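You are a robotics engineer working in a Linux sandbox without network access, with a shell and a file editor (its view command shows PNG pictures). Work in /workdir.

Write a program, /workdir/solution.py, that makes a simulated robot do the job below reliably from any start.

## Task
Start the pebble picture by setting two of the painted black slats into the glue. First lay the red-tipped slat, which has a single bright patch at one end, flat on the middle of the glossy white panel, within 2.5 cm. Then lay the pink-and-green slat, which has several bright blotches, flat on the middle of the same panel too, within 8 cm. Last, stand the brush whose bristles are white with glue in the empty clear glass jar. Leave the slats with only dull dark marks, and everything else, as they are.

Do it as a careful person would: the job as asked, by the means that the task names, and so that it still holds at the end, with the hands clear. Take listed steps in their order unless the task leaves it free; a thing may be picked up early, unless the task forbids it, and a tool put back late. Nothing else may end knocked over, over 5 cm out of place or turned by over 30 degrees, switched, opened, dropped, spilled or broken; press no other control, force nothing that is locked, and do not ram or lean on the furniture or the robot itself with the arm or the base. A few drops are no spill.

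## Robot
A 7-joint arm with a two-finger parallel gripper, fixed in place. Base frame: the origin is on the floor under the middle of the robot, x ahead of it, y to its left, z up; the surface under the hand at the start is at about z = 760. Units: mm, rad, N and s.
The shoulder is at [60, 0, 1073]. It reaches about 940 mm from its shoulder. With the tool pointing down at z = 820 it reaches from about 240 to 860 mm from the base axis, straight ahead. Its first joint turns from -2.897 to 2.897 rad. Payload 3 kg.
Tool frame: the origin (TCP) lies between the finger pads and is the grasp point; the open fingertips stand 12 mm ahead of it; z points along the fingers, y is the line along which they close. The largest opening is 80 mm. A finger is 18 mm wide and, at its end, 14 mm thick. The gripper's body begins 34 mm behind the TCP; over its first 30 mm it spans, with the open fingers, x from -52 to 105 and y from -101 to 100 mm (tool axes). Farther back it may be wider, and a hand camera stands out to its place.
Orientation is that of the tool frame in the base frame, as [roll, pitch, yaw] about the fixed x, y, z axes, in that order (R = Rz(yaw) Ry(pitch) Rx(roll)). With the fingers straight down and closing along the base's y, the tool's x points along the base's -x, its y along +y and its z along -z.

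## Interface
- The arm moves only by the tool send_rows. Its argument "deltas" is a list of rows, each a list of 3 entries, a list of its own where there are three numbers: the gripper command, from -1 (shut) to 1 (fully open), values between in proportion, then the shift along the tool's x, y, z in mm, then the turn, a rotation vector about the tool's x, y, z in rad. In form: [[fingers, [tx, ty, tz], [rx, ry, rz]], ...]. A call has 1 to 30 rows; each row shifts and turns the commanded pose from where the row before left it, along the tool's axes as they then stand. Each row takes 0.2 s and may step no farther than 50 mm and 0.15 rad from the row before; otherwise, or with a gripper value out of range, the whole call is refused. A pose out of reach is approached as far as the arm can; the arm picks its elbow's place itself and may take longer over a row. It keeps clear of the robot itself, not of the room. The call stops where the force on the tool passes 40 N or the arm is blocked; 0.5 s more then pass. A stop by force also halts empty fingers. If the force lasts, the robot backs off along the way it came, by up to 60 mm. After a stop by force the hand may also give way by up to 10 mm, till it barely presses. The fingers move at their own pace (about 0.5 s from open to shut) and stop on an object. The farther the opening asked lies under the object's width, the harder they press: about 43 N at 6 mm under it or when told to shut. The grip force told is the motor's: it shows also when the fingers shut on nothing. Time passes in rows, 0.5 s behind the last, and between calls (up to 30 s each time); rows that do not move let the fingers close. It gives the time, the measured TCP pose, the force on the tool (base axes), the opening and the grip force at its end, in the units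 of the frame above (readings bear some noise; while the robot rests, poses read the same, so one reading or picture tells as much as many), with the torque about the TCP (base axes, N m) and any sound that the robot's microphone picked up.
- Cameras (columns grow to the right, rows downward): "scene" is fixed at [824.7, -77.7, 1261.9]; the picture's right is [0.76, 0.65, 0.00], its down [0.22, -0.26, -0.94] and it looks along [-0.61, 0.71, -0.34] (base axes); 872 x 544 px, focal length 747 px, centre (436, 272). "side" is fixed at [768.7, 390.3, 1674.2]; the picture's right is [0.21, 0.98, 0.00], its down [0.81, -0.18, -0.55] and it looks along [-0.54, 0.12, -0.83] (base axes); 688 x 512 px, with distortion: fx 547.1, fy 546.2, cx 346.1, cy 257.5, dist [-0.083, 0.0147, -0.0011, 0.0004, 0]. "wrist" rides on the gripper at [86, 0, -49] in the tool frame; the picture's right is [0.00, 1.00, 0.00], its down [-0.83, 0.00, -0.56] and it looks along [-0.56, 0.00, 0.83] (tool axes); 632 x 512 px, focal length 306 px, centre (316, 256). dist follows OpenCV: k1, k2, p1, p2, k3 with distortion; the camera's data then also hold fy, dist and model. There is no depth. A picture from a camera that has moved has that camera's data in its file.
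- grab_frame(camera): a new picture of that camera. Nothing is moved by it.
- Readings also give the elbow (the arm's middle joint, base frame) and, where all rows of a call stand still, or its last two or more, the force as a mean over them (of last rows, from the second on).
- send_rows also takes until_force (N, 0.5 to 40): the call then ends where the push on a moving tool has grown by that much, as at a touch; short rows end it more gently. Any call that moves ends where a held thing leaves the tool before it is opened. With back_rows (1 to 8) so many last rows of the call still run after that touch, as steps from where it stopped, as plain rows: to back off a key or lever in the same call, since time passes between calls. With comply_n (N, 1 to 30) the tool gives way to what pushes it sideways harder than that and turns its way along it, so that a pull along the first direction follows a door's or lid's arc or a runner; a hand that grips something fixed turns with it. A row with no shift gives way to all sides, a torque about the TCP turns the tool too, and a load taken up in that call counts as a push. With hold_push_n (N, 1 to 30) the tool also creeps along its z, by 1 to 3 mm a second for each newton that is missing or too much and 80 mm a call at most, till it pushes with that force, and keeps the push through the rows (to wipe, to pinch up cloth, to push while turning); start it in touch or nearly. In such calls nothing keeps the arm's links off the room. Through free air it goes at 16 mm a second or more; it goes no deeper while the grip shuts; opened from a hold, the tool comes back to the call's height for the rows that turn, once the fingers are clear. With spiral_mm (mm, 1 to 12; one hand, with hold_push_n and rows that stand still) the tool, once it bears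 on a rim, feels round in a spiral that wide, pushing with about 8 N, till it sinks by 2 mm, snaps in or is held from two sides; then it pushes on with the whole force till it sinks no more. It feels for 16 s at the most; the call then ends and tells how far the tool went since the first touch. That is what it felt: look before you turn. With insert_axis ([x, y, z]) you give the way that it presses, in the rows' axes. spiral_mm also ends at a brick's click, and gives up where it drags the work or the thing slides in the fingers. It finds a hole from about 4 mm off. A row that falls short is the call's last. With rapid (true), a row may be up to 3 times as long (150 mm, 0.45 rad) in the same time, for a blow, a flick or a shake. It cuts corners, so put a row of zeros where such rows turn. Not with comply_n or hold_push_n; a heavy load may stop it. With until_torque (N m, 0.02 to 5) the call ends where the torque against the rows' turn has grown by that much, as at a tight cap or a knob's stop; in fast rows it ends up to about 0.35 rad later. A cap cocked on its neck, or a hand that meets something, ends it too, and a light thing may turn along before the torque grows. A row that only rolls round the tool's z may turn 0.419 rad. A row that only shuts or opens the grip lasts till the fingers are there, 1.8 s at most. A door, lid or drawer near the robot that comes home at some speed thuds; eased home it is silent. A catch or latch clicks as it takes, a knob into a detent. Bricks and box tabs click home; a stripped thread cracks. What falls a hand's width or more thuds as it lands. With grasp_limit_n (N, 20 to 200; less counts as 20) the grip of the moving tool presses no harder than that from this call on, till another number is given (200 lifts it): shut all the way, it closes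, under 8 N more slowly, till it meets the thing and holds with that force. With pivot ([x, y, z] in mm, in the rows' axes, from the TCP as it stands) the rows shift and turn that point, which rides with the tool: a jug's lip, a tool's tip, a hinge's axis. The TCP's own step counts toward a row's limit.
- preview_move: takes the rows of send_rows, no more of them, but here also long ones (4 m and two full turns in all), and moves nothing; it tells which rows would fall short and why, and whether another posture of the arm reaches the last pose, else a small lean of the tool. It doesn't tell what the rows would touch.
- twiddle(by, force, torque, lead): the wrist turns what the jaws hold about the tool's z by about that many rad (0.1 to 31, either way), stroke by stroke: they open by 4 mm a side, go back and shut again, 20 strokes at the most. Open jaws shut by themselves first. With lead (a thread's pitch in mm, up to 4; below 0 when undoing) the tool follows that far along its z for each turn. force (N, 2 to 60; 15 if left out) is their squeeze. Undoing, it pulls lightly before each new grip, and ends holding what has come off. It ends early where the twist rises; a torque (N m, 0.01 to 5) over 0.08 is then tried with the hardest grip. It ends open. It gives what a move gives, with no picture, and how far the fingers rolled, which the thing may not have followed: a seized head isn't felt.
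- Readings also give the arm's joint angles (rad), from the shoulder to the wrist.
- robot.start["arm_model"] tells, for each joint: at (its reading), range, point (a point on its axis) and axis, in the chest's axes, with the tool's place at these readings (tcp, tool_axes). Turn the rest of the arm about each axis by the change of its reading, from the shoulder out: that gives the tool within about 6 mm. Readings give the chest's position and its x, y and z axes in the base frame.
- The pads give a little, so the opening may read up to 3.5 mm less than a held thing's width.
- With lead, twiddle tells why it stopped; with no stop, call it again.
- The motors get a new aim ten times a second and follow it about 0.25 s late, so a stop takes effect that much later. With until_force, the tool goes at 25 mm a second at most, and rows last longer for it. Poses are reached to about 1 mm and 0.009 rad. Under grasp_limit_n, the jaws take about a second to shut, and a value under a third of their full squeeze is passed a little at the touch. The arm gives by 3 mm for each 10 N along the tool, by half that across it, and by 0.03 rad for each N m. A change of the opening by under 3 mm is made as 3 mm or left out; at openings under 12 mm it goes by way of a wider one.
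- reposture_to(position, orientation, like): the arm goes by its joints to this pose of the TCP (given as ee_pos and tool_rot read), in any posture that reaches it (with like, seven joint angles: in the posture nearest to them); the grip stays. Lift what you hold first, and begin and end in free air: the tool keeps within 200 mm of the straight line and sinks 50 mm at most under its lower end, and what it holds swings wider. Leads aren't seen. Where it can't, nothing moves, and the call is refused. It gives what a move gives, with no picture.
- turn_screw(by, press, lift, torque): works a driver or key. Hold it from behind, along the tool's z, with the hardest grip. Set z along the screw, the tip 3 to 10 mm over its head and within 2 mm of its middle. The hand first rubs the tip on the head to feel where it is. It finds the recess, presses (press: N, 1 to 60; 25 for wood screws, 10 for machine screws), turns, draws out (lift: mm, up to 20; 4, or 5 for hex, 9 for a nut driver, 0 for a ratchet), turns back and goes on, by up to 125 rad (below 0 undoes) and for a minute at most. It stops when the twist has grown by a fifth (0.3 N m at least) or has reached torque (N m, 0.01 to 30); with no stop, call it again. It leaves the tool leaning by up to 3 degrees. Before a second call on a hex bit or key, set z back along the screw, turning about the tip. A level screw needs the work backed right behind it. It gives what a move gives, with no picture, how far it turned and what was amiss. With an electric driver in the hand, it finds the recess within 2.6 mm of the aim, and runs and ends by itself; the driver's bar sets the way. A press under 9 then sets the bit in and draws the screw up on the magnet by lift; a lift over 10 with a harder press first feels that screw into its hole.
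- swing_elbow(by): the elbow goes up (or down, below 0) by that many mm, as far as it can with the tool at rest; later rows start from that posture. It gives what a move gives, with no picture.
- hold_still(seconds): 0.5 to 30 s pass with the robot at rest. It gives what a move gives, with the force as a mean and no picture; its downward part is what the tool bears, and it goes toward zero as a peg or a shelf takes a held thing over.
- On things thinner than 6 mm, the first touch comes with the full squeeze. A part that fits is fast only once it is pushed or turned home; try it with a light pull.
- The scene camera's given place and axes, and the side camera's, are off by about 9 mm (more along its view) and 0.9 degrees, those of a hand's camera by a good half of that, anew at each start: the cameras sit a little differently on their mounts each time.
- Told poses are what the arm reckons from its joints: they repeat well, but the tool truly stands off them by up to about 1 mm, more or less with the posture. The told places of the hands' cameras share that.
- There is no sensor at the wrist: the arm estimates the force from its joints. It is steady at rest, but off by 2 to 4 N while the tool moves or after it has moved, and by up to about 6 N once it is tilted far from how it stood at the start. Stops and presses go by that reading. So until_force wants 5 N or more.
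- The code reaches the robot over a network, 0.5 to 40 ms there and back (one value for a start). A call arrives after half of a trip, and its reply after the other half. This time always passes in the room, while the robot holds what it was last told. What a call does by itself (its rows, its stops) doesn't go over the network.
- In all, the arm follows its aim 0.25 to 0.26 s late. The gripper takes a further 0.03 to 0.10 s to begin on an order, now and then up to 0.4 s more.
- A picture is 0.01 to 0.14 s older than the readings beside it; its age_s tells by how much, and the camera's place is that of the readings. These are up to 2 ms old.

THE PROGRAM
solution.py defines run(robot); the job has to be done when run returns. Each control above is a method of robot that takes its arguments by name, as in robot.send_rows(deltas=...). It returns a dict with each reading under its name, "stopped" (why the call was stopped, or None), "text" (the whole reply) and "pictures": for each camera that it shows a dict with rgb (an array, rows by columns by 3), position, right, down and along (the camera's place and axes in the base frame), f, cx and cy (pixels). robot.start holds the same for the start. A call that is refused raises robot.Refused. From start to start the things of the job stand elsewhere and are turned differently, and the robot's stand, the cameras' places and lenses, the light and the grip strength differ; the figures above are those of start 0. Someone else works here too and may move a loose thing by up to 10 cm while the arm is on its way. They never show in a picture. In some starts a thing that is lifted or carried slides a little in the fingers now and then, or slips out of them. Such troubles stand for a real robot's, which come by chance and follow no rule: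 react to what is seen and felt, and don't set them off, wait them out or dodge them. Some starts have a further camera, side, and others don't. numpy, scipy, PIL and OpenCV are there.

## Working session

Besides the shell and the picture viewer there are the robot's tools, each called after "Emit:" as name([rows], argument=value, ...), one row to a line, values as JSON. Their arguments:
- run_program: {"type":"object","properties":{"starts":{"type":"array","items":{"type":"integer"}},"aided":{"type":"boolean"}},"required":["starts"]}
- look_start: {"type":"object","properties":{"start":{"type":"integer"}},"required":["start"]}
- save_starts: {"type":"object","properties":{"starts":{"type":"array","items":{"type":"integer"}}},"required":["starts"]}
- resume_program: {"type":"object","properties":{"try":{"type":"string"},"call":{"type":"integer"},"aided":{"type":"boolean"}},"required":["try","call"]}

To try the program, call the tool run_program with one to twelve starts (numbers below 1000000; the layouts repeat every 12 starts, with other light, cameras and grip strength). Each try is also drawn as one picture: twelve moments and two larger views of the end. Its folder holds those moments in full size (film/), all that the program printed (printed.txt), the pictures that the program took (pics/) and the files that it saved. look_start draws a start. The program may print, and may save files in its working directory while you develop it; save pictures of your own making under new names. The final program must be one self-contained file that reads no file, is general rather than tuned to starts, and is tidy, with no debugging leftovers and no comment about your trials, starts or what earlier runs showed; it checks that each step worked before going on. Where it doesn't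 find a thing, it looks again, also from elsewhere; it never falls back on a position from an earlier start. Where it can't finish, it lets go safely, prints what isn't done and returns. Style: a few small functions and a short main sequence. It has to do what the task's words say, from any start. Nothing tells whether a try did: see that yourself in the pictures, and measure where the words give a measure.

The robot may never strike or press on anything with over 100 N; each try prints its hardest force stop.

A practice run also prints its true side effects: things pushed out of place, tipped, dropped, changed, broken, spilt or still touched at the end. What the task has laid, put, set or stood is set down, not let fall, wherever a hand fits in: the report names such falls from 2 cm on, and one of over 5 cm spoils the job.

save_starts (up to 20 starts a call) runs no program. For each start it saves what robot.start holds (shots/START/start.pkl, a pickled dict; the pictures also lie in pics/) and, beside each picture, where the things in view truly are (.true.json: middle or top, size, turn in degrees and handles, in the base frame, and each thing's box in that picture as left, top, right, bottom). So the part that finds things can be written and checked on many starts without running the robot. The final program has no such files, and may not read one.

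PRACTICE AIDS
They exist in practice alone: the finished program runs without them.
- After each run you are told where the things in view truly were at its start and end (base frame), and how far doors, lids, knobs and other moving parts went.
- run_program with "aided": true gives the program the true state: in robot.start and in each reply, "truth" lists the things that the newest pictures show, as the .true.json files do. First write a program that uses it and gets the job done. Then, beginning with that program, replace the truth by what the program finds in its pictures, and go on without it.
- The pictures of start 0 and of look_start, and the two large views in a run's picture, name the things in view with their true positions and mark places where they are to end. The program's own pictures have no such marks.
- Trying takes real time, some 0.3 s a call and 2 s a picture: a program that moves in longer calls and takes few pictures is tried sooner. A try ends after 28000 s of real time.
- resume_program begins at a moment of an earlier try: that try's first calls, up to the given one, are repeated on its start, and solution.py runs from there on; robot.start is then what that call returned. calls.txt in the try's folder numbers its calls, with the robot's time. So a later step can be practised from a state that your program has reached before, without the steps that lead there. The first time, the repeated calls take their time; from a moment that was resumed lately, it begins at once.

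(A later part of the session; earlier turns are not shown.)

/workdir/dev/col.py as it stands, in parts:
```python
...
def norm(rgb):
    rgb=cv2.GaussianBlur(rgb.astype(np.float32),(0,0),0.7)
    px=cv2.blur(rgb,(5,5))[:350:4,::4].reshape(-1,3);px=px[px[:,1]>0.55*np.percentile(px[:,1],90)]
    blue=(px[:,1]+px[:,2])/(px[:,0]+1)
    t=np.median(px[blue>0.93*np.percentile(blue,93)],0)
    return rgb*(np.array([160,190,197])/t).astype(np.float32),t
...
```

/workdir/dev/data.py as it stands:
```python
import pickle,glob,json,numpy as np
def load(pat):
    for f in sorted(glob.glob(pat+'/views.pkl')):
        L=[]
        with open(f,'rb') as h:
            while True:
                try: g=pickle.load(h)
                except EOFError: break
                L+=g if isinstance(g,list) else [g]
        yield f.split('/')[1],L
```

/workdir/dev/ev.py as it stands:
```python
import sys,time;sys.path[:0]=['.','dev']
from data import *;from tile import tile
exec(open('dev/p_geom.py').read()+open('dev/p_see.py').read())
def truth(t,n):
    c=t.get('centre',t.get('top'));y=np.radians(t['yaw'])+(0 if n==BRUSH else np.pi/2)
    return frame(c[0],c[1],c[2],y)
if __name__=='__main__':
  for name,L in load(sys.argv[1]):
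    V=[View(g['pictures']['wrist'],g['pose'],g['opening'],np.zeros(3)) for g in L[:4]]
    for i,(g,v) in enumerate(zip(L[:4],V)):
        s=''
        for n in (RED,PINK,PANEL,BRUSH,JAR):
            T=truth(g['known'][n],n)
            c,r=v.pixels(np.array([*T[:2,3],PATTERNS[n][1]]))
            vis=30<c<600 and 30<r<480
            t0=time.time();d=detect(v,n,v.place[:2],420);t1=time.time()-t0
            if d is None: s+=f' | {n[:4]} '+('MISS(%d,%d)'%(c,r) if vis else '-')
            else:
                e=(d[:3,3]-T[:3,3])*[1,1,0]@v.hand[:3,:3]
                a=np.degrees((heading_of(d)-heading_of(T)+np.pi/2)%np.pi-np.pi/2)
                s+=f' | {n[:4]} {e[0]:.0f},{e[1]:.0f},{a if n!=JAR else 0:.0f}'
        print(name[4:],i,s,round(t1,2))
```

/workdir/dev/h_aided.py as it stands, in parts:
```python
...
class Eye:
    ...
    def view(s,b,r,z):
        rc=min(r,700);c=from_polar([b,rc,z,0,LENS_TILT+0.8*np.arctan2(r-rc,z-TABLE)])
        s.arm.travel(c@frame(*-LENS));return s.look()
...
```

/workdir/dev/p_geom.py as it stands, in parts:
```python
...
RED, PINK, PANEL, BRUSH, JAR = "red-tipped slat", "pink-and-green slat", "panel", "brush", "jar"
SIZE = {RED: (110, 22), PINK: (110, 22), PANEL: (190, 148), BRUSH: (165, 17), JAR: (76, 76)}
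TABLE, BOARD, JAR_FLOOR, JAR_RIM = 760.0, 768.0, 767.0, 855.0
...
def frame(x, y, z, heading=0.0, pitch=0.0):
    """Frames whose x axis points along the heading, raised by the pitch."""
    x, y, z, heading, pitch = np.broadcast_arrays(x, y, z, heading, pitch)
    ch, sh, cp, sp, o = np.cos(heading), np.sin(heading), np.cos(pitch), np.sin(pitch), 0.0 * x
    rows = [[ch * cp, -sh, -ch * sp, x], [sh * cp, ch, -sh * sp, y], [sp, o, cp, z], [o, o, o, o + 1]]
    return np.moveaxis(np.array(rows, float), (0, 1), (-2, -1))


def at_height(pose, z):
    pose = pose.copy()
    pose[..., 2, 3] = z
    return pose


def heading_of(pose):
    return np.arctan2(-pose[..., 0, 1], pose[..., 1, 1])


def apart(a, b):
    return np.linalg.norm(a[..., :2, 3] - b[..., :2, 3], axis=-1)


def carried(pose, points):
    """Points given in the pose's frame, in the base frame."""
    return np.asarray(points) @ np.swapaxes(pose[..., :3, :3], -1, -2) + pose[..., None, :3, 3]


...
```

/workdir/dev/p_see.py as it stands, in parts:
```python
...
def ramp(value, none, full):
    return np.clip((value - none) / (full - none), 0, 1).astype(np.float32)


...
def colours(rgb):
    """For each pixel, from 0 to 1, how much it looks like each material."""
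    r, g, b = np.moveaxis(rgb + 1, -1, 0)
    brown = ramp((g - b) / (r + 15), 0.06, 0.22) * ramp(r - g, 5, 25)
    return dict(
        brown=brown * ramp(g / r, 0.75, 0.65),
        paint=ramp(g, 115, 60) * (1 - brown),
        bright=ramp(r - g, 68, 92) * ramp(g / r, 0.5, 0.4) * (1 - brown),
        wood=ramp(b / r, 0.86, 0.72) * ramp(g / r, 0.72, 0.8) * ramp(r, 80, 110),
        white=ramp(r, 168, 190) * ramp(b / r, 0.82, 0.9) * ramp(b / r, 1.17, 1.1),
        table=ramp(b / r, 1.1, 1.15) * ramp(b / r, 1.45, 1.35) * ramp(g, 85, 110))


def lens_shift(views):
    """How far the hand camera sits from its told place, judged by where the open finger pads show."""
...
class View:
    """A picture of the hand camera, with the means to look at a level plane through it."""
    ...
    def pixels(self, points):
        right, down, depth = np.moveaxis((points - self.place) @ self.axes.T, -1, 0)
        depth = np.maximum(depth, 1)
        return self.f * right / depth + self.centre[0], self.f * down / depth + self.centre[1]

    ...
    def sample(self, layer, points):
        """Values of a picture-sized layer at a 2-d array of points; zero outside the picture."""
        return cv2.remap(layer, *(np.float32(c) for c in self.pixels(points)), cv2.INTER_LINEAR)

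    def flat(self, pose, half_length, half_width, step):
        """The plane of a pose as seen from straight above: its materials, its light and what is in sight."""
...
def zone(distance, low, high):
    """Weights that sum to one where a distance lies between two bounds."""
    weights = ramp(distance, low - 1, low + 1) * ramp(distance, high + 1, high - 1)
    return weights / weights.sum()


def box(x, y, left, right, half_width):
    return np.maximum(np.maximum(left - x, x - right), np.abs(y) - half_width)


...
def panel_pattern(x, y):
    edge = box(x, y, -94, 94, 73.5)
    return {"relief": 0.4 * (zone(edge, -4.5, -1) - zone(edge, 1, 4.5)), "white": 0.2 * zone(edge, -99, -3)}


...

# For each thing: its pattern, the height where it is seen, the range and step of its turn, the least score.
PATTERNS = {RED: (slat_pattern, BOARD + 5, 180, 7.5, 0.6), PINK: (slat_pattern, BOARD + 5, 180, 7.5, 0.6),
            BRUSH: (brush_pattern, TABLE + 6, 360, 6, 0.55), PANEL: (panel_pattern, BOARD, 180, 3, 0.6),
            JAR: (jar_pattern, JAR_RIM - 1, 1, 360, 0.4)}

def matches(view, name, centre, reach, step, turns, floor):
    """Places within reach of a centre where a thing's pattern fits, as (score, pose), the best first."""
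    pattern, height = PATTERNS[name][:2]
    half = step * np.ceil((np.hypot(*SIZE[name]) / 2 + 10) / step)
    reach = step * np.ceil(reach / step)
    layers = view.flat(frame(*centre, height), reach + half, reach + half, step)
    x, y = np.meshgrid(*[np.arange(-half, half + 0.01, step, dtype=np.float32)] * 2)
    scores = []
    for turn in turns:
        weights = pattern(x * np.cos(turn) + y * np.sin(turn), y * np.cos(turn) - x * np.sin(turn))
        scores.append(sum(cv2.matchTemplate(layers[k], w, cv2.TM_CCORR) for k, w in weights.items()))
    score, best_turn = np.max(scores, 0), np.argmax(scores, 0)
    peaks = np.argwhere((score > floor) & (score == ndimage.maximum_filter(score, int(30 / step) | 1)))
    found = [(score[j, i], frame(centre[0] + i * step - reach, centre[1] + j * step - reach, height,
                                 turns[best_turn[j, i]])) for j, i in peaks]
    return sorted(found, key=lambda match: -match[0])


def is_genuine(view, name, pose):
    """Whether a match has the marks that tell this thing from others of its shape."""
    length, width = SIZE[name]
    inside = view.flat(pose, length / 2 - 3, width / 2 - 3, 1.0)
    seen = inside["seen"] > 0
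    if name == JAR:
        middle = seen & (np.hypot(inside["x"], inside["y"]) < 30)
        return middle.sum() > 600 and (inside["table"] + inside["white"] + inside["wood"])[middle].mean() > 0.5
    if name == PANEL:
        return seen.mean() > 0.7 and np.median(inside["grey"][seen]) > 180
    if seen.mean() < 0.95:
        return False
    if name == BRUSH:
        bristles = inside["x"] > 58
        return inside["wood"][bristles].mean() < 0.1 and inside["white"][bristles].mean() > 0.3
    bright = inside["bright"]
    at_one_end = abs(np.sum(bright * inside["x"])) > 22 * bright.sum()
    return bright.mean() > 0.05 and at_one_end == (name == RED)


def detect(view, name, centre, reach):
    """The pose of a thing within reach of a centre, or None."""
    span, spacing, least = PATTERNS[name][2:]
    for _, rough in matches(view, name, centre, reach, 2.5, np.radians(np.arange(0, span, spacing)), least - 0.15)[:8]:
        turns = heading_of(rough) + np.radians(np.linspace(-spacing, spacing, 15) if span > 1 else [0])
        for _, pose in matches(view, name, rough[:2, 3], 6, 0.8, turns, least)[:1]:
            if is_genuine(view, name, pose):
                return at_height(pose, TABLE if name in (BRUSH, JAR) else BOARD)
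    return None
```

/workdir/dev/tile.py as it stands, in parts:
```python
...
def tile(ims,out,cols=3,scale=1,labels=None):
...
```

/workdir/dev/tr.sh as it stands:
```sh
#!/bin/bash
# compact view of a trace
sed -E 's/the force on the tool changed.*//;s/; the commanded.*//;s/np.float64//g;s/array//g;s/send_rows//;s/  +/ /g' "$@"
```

View /tmp/a.png

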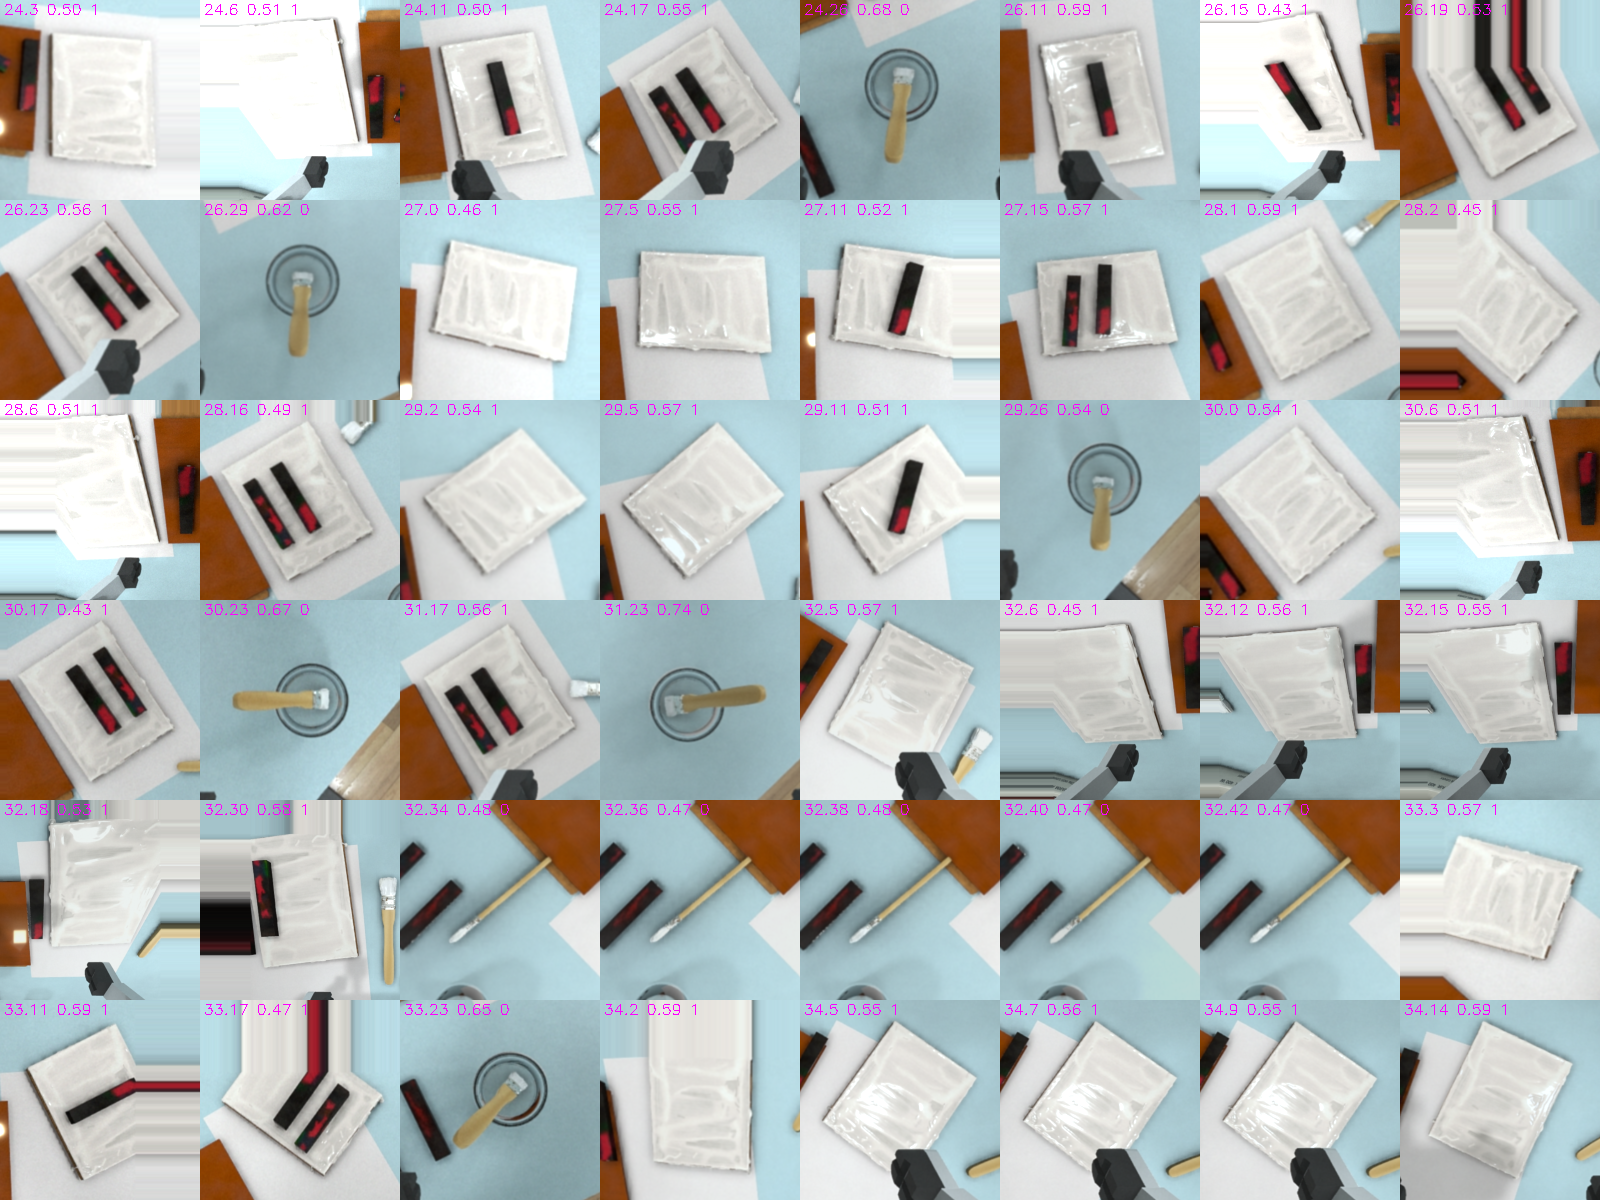

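```bash
cat /tmp/bash_jobs.1000/fb3a7eb7cbe1/stdout /tmp/bash_jobs.1000/fb3a7eb7cbe1/stderr
```

```text
jar 75 54 coarse [0.31 0.38 0.43 0.48] fine [0.4  0.43 0.46 0.5 ] genuine 1.0 err [2.4 4.2 8.3]
 false [0.61, 0.45, 0.44, 0.35, 0.33, 0.32, 0.31, 0.3, 0.29, 0.29, 0.29, 0.28]
panel 181 107 coarse [0.46 0.55 0.6  0.66] fine [0.44 0.54 0.63 0.7 ] genuine 1.0 err [2.9 5.8 9.9]
 false [0.64, 0.64, 0.62, 0.62, 0.62, 0.62, 0.62, 0.62, 0.61, 0.61, 0.61, 0.6]
brush 145 122 coarse [0.44 0.53 0.87 0.92] fine [0.45 0.58 0.96 0.99] genuine 0.93 err [3.4 5.8 8.8]
 false [0.87, 0.87, 0.87, 0.87, 0.87, 0.87, 0.87, 0.86, 0.85, 0.85, 0.85, 0.85]
red-tipped slat 183 151 coarse [0.75 0.86 0.88 0.91] fine [0.79 0.91 0.93 0.95] genuine 1.0 err [3.2 6.  9.4]
 false [0.72, 0.7, 0.61, 0.52, 0.51, 0.51, 0.5, 0.5, 0.5, 0.49, 0.49, 0.49]
pink-and-green slat 174 154 coarse [0.8  0.82 0.86 0.88] fine [0.79 0.88 0.91 0.94] genuine 1.0 err [2.6 5.4 9.3]
 false [0.72, 0.71, 0.7, 0.7, 0.69, 0.68, 0.67, 0.66, 0.65, 0.64, 0.61, 0.6]

real	13m6.380s
user	13m6.832s
sys	0m6.678s
```

View /tmp/a.png

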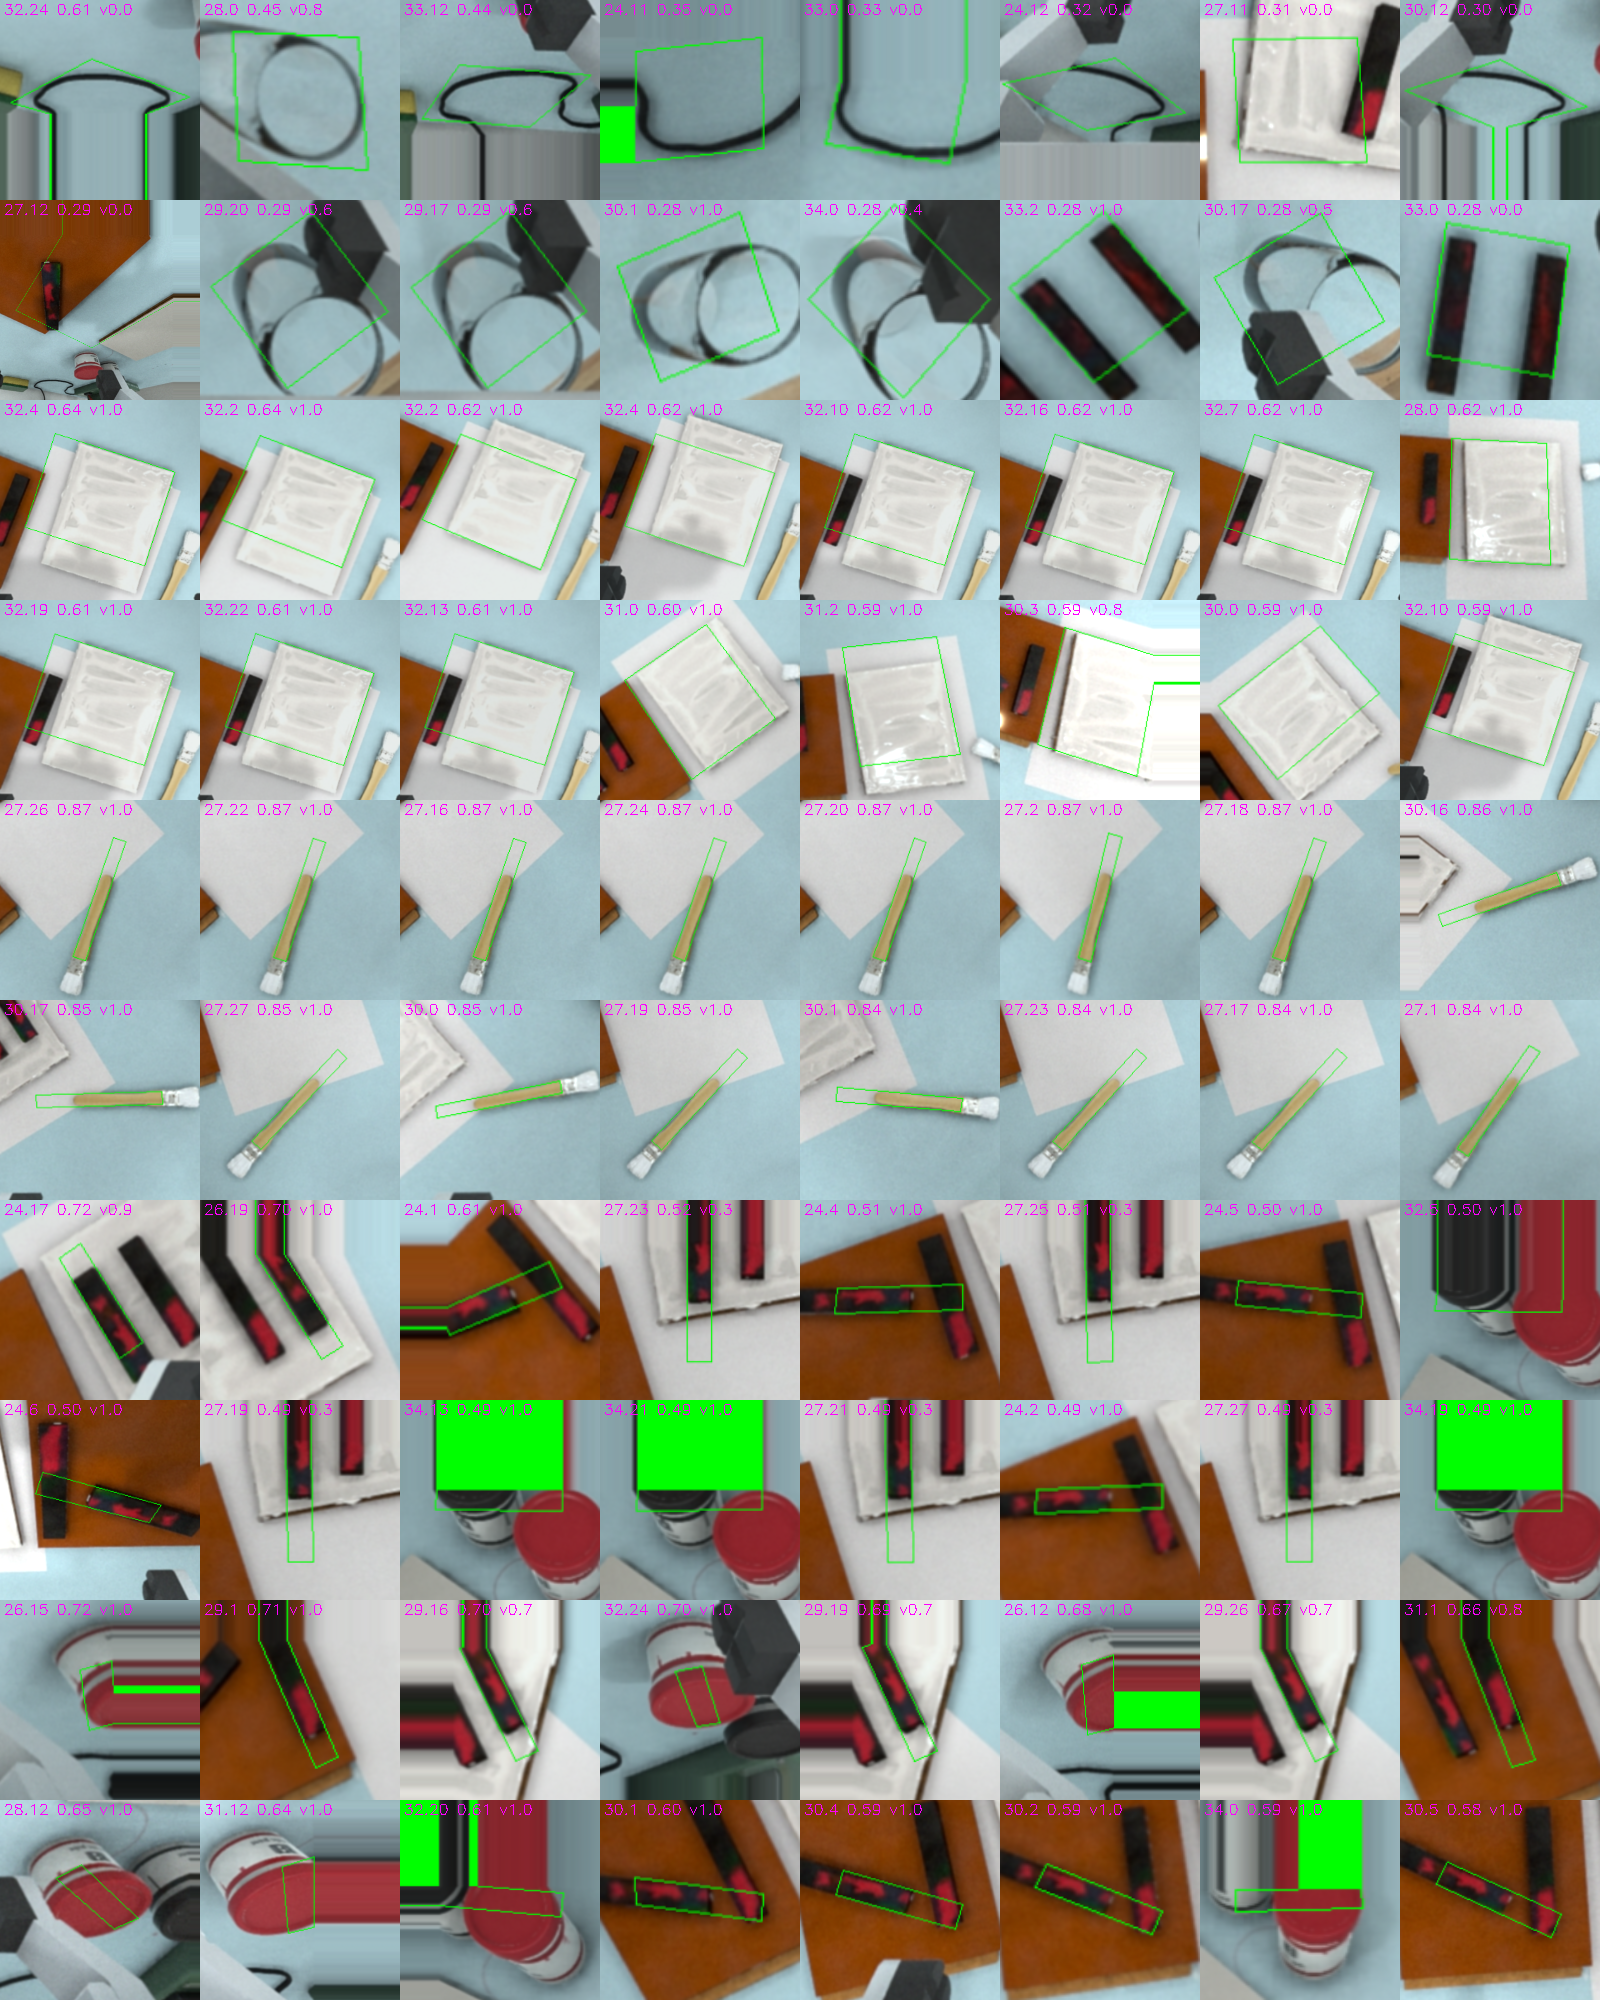

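```bash
cd /workdir; cat > dev/warm.py <<'E'
import sys,time;sys.path[:0]=['.','dev']
from ev import *
ims=[];lab=[]
for name,L in load('runs/007*'):
    V=[View(g['pictures']['wrist'],g['pose'],g['opening'],np.zeros(3)) for g in L[:4]]
    s=lens_shift(V);c=[]
    for i,g in enumerate(L):
        if g['holding']: continue
        v=View(g['pictures']['wrist'],g['pose'],g['opening'],s)
        T=truth(g['known'][PANEL],PANEL)
        if v.flat(T,110,90,2)['seen'].mean()>.95: c.append((i,v))
    for i,v in (c[0],c[-1]):
        x,y=np.meshgrid(np.arange(-160,160,1.6),np.arange(-160,160,1.6))
        rgb=v.sample(cv2.GaussianBlur(v.rgb,(0,0),1.2),carried(T,np.stack([x,y,0*x],-1)))+1
        r,g,b=np.moveaxis(rgb,-1,0);w=(r+g)/2/b-1
        ins=box(x,y,-94,94,73)<-5;out=(box(x,y,-94,94,73)>6)&(b/r<1.08)&(b/r>.9)&(r>150)
        print(name,i,'glue',np.percentile(w[ins],[10,50,90]).round(3),np.median(rgb[ins],0).round(),'paper',np.percentile(w[out],[10,50,90]).round(3),np.median(rgb[out],0).round())
        ims.append(cv2.applyColorMap(np.uint8(np.clip((w+.06)/.12,0,1)*255),cv2.COLORMAP_JET)[...,::-1]);lab.append(name[9:])
tile(ims,'/tmp/a.png',7,1,lab)
E
python dev/warm.py
```

```text
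007_start24 2 glue [0.024 0.03  0.034] [207. 205. 200.] paper [-0.013  0.002  0.01 ] [209. 211. 210.]
007_start24 20 glue [0.022 0.028 0.186] [220. 219. 213.] paper [-0.006  0.001  0.007] [227. 228. 227.]
007_start26 0 glue [0.021 0.025 0.028] [230. 229. 224.] paper [-0.01  -0.003  0.007] [224. 225. 225.]
007_start26 18 glue [0.027 0.032 0.124] [190. 189. 184.] paper [-0.004  0.003  0.008] [202. 203. 202.]
007_start27 0 glue [0.018 0.023 0.027] [248. 246. 241.] paper [-0.009 -0.002  0.005] [240. 242. 242.]
007_start27 15 glue [0.024 0.032 0.139] [192. 191. 186.] paper [-0.003  0.003  0.008] [206. 207. 206.]
007_start28 0 glue [0.016 0.029 0.034] [222. 220. 215.] paper [-0.015  0.002  0.012] [213. 214. 213.]
007_start28 16 glue [0.025 0.032 0.247] [197. 196. 191.] paper [-0.005  0.004  0.01 ] [206. 207. 206.]
007_start29 0 glue [0.024 0.028 0.031] [222. 221. 215.] paper [-0.002  0.001  0.006] [213. 214. 214.]
007_start29 20 glue [0.028 0.034 0.219] [200. 198. 193.] paper [0.002 0.005 0.009] [205. 206. 205.]
007_start30 0 glue [0.019 0.024 0.028] [225. 224. 220.] paper [-0.01  -0.002  0.005] [220. 223. 223.]
007_start30 17 glue [0.023 0.03  0.243] [187. 186. 181.] paper [-0.007  0.001  0.008] [205. 206. 206.]
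007_start31 0 glue [0.023 0.028 0.032] [225. 224. 219.] paper [-0.01   0.003  0.009] [210. 212. 211.]
007_start31 15 glue [0.014 0.031 0.085] [192. 190. 185.] paper [-0.005  0.003  0.009] [203. 203. 203.]
007_start32 0 glue [0.021 0.027 0.03 ] [227. 225. 220.] paper [-0.008 -0.001  0.008] [222. 224. 223.]
007_start32 29 glue [0.019 0.025 0.038] [214. 213. 208.] paper [-0.009 -0.004  0.004] [215. 217. 217.]
007_start33 1 glue [0.027 0.032 0.036] [214. 212. 206.] paper [0.001 0.005 0.01 ] [203. 204. 202.]
007_start33 15 glue [0.019 0.03  0.104] [196. 194. 190.] paper [-0.003  0.001  0.005] [205. 205. 205.]
007_start34 0 glue [0.028 0.032 0.036] [218. 216. 210.] paper [-0.002  0.002  0.007] [228. 228. 228.]
007_start34 20 glue [0.022 0.027 0.03 ] [222. 219. 215.] paper [-0.003  0.001  0.005] [185. 186. 185.]
```

View /tmp/a.png

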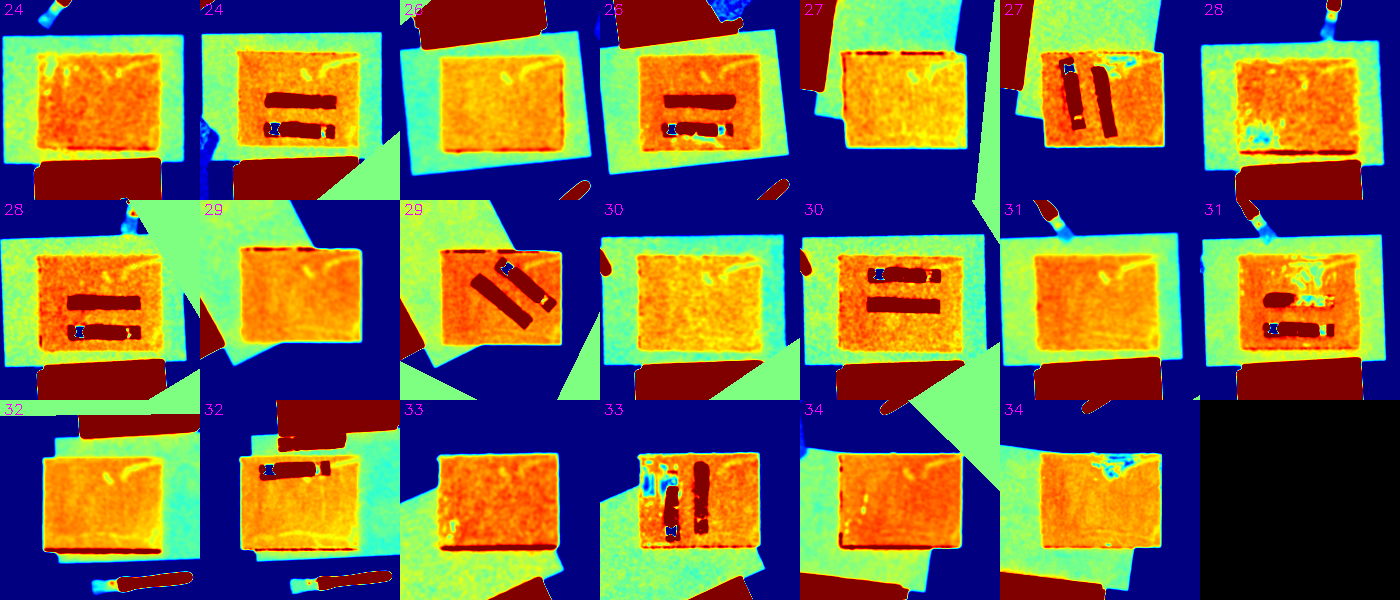

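```bash
cd /workdir; for d in runs/007_start27 runs/007_start28 runs/007_start32 runs/006_start11 runs/006_start23 runs/005_start1 runs/004_start1 runs/004_start11; do echo == $d; cat $d/trace.txt $d/printed.txt 2>/dev/null | grep -E "in hand|left the|slipped" | cut -c1-170 | dev/tr.sh | head -14; done
```

```text
== runs/007_start27
## TRUTH 31.8 red-tipped slat [333.0, 798.0, 799.0] -19.0 3 [791.0, 806.0] in hand [ 13.8 0.3 -20.7]
## TRUTH 58.6 pink-and-green slat [283.0, 794.0, 796.0] -19.0 3 [789.0, 802.0] in hand [ -4.7 -0.4 -17.2]
== runs/007_start28
## TRUTH 36.9 red-tipped slat [245.0, 709.0, 799.0] 2.0 0 [795.0, 803.0] in hand [ -0.9 -0.4 -11.1]
## TRUTH 67.8 pink-and-green slat [201.0, 706.0, 799.0] 2.0 0 [795.0, 804.0] in hand [ 0.3 -0.2 -10.8]
64 1 94.5 [406.5, 770.7, 805.2] w 0.0 F [-0.8, -2.7, 1.8] q [1.66, 1.49, -0.98, 0.86, 0.52, 0.76, -2.12] stopped in row 1: the held thing left the tool; the com
## Trying again: it slipped out of the fingers
65 3 95.3 [406.9, 770.4, 840.1] w 0.0 F [-1.2, -0.4, 0.4] q [1.69, 1.42, -0.98, 0.93, 0.5, 0.78, -2.15] stopped in row 2: the held thing left the tool; the comm
 raise Setback("it slipped out of the fingers")
<run_path>.Setback: it slipped out of the fingers
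<run_path>.Setback: the hand was stopped: stopped in row 2: the held thing left the tool
<run_path>.Setback: the hand was stopped: stopped in row 2: the held thing left the tool
== runs/007_start32
21 5 32.8 [721.6, 284.9, 809.4] w 0.0 F [1.0, -0.3, -0.7] q [1.05, 1.15, -0.92, 1.39, 0.98, 1.08, -0.06] stopped in row 4: the held thing left the tool; the com
## Trying again: it slipped out of the fingers
## TRUTH 141.3 pink-and-green slat [726.0, 287.0, 794.0] 88.0 7 [784.0, 804.0] in hand [ -8.6 0.1 -16.4]
## TRUTH 170.1 brush [662.0, 109.0, 878.0] -5.0 0 [873.0, 882.0] in hand [ 41.7 0.1 -38.1]
## TRUTH 173.4 brush [369.0, 378.0, 911.0] 40.0 2 [903.0, 918.0] in hand [ 41.2 -0.5 -40. ]
== runs/006_start11
== runs/006_start23
== runs/005_start1
== runs/004_start1
19 5 35.0 [297.1, 707.1, 809.2] w 0.0 F [-0.2, 0.5, -1.3] q [1.72, 1.11, -0.71, 1.25, 0.75, 1.04, -0.69] stopped in row 5: the held thing left the tool; the com
## Trying again: it slipped out of the fingers
## TRUTH 62.0 pink-and-green slat [330.0, 704.0, 802.0] 1.0 0 [797.0, 806.0] in hand [ 0.3 -0.2 -7.6]
## TRUTH 123.9 brush [419.0, 566.0, 877.0] 6.0 0 [872.0, 881.0] in hand [ 39.3 0.2 -37.4]
## TRUTH 126.4 brush [654.0, 330.0, 914.0] -20.0 0 [909.0, 918.0] in hand [ 39.6 -0.1 -37.6]
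## TRUTH 130.2 brush [595.0, 352.0, 951.0] -19.0 71 [872.0, 1031.0] in hand [ 38.1 -0. -40.9]
## TRUTH 136.8 brush [610.0, 347.0, 843.0] -21.0 71 [764.0, 923.0] in hand [ 38.2 -0.1 -40.6]
== runs/004_start11
## TRUTH 28.6 red-tipped slat [401.0, 837.0, 801.0] -19.0 0 [796.0, 805.0] in hand [ 29.8 0.3 -30.3]
## TRUTH 52.5 pink-and-green slat [440.0, 799.0, 798.0] -20.0 5 [790.0, 807.0] in hand [ 18.7 0.3 -27.6]
64 4 75.3 [381.1, 595.4, 865.1] w 0.0 F [0.4, 3.0, 1.3] q [1.72, 0.68, -0.64, 1.95, -0.18, 0.32, -1.95] stopped in row 4: the held thing left the tool; the comm
## Trying again: it slipped out of the fingers
77 4 90.8 [377.0, 595.4, 872.0] w 0.0 F [-0.1, 1.8, 0.8] q [1.87, 0.74, -0.77, 1.96, 0.11, 0.33, -2.16] stopped in row 4: the held thing left the tool; the comm
## Trying again: it slipped out of the fingers
## TRUTH 106.4 brush [433.0, 607.0, 878.0] 16.0 0 [873.0, 883.0] in hand [ 47.7 0. -40.4]
## TRUTH 108.2 brush [515.0, 453.0, 915.0] 0.0 1 [910.0, 920.0] in hand [ 47.7 -0.4 -40.8]
## TRUTH 111.9 brush [455.0, 453.0, 952.0] 0.0 67 [874.0, 1030.0] in hand [ 48.5 -1.2 -40.4]
## TRUTH 118.7 brush [468.0, 454.0, 842.0] 0.0 68 [764.0, 920.0] in hand [ 45.8 -0.7 -41.8]
```

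```bash
cd /workdir; cat > dev/hv.py <<'E'
import sys,time;sys.path[:0]=['.','dev']
from ev import *
ims=[];lab=[]
for name,L in load('runs/007_start[23][4690]'):
    H=[(i,g) for i,g in enumerate(L) if g['holding']]
    for i,g in H[1:2]+H[-4:]:
        ims.append(g['pictures']['wrist']['rgb']);lab.append(f'{name[9:]}.{i}')
tile(ims[:15],'/tmp/a.png',5,.5,lab)
E
python dev/hv.py
```

```text
(no output)
```

View /tmp/a.png

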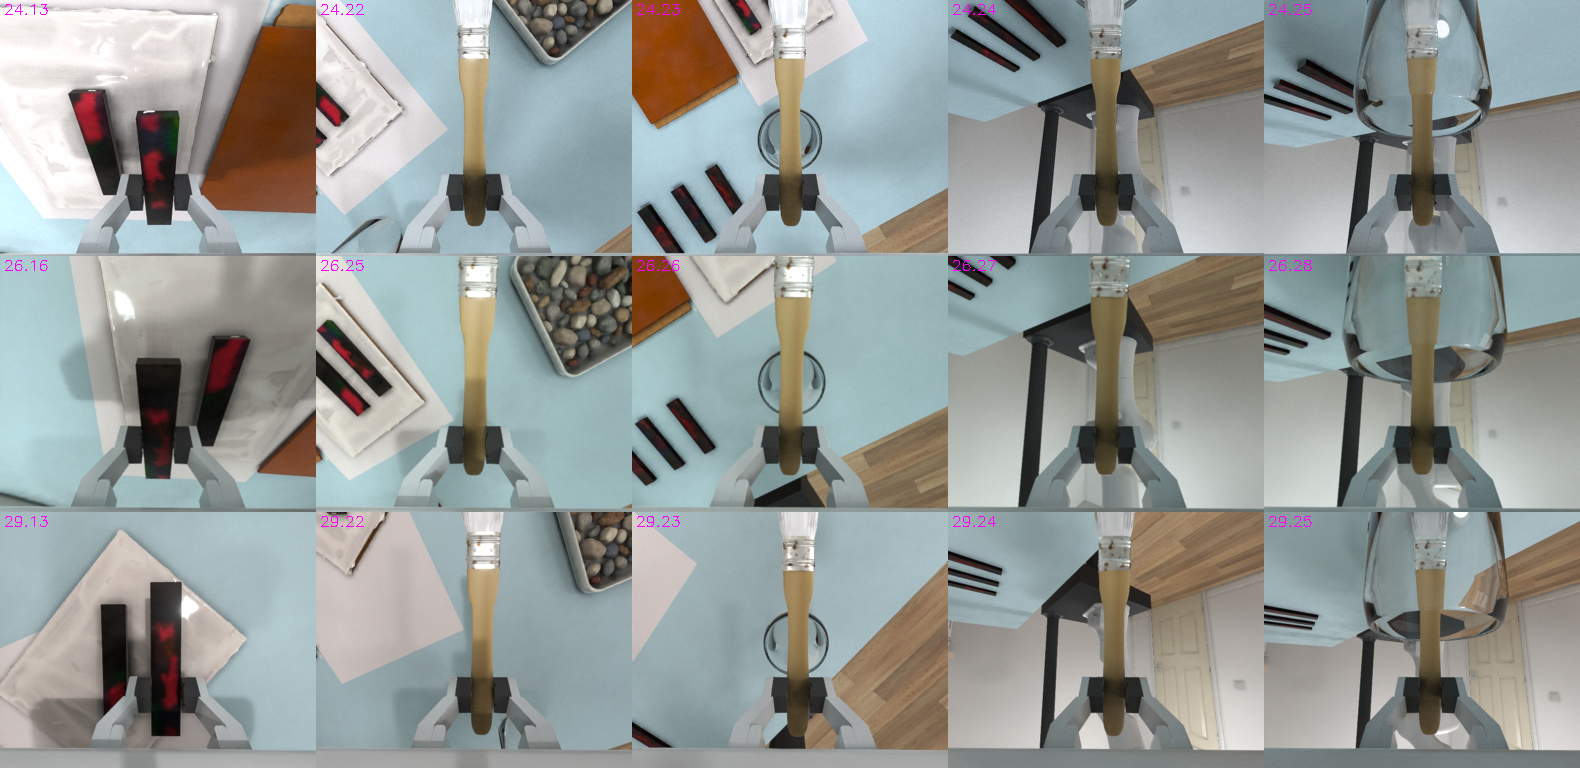

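```bash
cd /workdir; python - <<'E'
import re
s=open('dev/p_see.py').read()
s=s.replace('''        table=ramp(b / r, 1.1''','''        glue=ramp(warmth, 0.004, 0.024) * ramp(warmth, 0.07, 0.05) * ramp(g, 135, 160),
        table=ramp(b / r, 1.1''')
s=s.replace('''    brown = ramp((g - b)''','''    warmth = cv2.blur((r + g) / (2 * b) - 1, (3, 3))
    brown = ramp((g - b)''')
s=s.replace('''    return {"relief": 0.4 * (zone(edge, -4.5, -1) - zone(edge, 1, 4.5)), "white": 0.2 * zone(edge, -99, -3)}''','''    return {"glue": zone(edge, -15, 0) - zone(edge, 0, 15)}''')
s=s.replace('''# For each thing: its pattern, the height where it is seen, the range and step of its turn, the least score.
PATTERNS = {RED: (slat_pattern, BOARD + 5, 180, 7.5, 0.6), PINK: (slat_pattern, BOARD + 5, 180, 7.5, 0.6),
            BRUSH: (brush_pattern, TABLE + 6, 360, 6, 0.55), PANEL: (panel_pattern, BOARD, 180, 3, 0.6),
            JAR: (jar_pattern, JAR_RIM - 1, 1, 360, 0.4)}''','''# For each thing: its pattern, the height where it shows, the step in mm and the turns of the search, the least score.
PATTERNS = {RED: (slat_pattern, BOARD + 5, 3.0, np.arange(0, 180, 9), 0.76),
            PINK: (slat_pattern, BOARD + 5, 3.0, np.arange(0, 180, 9), 0.76),
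            BRUSH: (brush_pattern, TABLE + 6, 3.0, np.arange(0, 360, 7.5), 0.6),
            PANEL: (panel_pattern, BOARD, 5.0, np.arange(0, 180, 7.5), 0.6),
            JAR: (jar_pattern, JAR_RIM - 1, 2.0, np.zeros(1), 0.38)}''')
s=s.replace('np.ceil((np.hypot(*SIZE[name]) / 2 + 10) / step)','np.ceil((np.hypot(*SIZE[name]) / 2 + 16) / step)')
s=s[:s.index('def is_genuine')]+'''def is_genuine(view, name, pose):
    """Whether a match is in good sight and has the marks that tell this thing from others of its shape."""
    length, width = SIZE[name]
    inside = view.flat(pose, length / 2 - 3, width / 2 - 3, 1.0)
    in_sight = view.flat(pose, length / 2 + 6, width / 2 + 3, 2.0)["seen"].mean()
    if np.linalg.norm(pose[:2, 3] - view.place[:2]) > (0.8 if name == JAR else 1.5) * (view.place[2] - pose[2, 3]):
        return False
    if name == JAR:
        middle = (inside["seen"] > 0) & (np.hypot(inside["x"], inside["y"]) < 30)
        return in_sight > 0.6 and (inside["table"] + inside["white"] + inside["wood"])[middle].mean() > 0.4
    if name == PANEL:
        return in_sight > 0.85
    if in_sight < 0.98:
        return False
    if name == BRUSH:
        handle_end = view.flat(pose @ frame(-108, 0, 0), 24, 8, 2.0)
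        bristles = inside["x"] > 58
        return (inside["wood"][bristles].mean() < 0.1 and inside["white"][bristles].mean() > 0.3
                and handle_end["seen"].mean() > 0.5)
    bright = inside["bright"]
    at_one_end = abs(np.sum(bright * inside["x"])) > 22 * bright.sum()
    return bright.mean() > 0.05 and at_one_end == (name == RED)


def detect(view, name):
    """The pose of a thing in a view, or None."""
    step, turns, least = PATTERNS[name][2:]
    height = view.place[2] - TABLE
    centre = view.place[:2] + 0.8 * height * view.axes[2, :2]
    for _, rough in matches(view, name, centre, 1.1 * height, step, np.radians(turns), least - 0.15)[:8]:
        near = heading_of(rough) + np.radians(np.arange(-6, 7) if len(turns) > 1 else turns)
        for _, pose in matches(view, name, rough[:2, 3], 2 * step, step / 3, near, least)[:1]:
            if is_genuine(view, name, pose):
                return at_height(pose, TABLE if name in (BRUSH, JAR) else BOARD)
    return None
'''
open('dev/p_see.py','w').write(s)
E
cat > dev/ev2.py <<'E'
import sys,time;sys.path[:0]=['.','dev']
from ev import *
cv2.setNumThreads(1)
from multiprocessing import Pool
def one(a):
    name,L=a;out=[]
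    V=[View(g['pictures']['wrist'],g['pose'],g['opening'],np.zeros(3)) for g in L[:4]]
    s=lens_shift(V)
    for i,g in enumerate(L[:26]):
        if g['holding']: continue
        v=View(g['pictures']['wrist'],g['pose'],g['opening'],s)
        for n in (RED,PINK,PANEL,BRUSH,JAR):
            if n not in g['known']: continue
            T=truth(g['known'][n],n);P=at_height(T,PATTERNS[n][1])
            vis=v.flat(P,SIZE[n][0]/2+8,SIZE[n][1]/2+5,2)['seen'].mean()
            t=time.process_time();d=detect(v,n);t=time.process_time()-t
            e=None if d is None else np.r_[(d[:3,3]-T[:3,3])@T[:3,:2],np.degrees((heading_of(d)-heading_of(T)+np.pi/2)%np.pi-np.pi/2)*(n!=JAR)]
            im=None
            if (d is None and vis>.99) or (d is not None and apart(d,T)>10):
                Q=P if d is None else at_height(d,P[2,3]);c,r=v.pixels(Q[:3,3]);h=int(SIZE[n][0]*.8*v.f/((Q[:3,3]-v.place)@v.axes[2]))
                im=cv2.resize(cv2.getRectSubPix(v.rgb,(2*h,2*h),(float(c),float(r))),(160,160))
            out.append((name[9:]+'.%d'%i,n,vis,e,t,g['pose'][2,3],apart(T,g['pose']),im))
    return out
R=sum(Pool(2).map(one,list(load(sys.argv[1]))),[])
for n in (RED,PINK,PANEL,BRUSH,JAR):
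    Q=[r for r in R if r[1]==n];E=np.abs([r[3] for r in Q if r[3] is not None]);H=np.abs([r[3] for r in Q if r[3] is not None and r[5]<900 and r[6]<70]+[np.zeros(3)])
    print(n[:5],'found',len(E),'missed',sum(r[3] is None and r[2]>.99 for r in Q),'err50/95/max',np.percentile(E,[50,95,100],axis=0).round(1).tolist(),'hover',len(H)-1,np.percentile(H,[50,100],axis=0).round(1).tolist(),'t',np.mean([r[4] for r in Q]).round(2))
B=[r for r in R if r[7] is not None]
if B: tile([r[7] for r in B[:40]],'/tmp/a.png',10,1,[r[0]+r[1][:3]+('' if r[3] is None else ' FALSE') for r in B[:40]])
E
time python dev/ev2.py 'runs/007*'
```

```text
red-t found 138 missed 0 err50/95/max [[1.1, 2.4, 0.0], [3.4, 6.2, 1.0], [4.8, 9.4, 2.0]] hover 13 [[1.2, 1.5, 0.0], [4.7, 3.2, 1.0]] t 0.1
pink- found 132 missed 0 err50/95/max [[1.6, 2.0, 0.0], [4.6, 5.1, 1.0], [8.6, 8.6, 1.0]] hover 12 [[1.0, 0.9, 0.0], [1.9, 3.5, 1.0]] t 0.1
panel found 125 missed 2 err50/95/max [[1.5, 2.7, 0.5], [184.3, 466.4, 10.0], [495.6, 504.5, 79.0]] hover 0 [[0.0, 0.0, 0.0], [0.0, 0.0, 0.0]] t 0.05
brush found 93 missed 7 err50/95/max [[2.4, 1.8, 0.5], [6.2, 4.9, 1.5], [6.8, 7.0, 2.0]] hover 11 [[1.0, 2.0, 0.5], [3.0, 2.7, 1.5]] t 0.35
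jar found 38 missed 1 err50/95/max [[0.6, 2.0, 0.0], [3.1, 5.3, 0.0], [3.8, 7.0, 0.0]] hover 0 [[0.0, 0.0, 0.0], [0.0, 0.0, 0.0]] t 0.08
real	1m29.147s
user	2m25.509s
sys	0m2.857s
```

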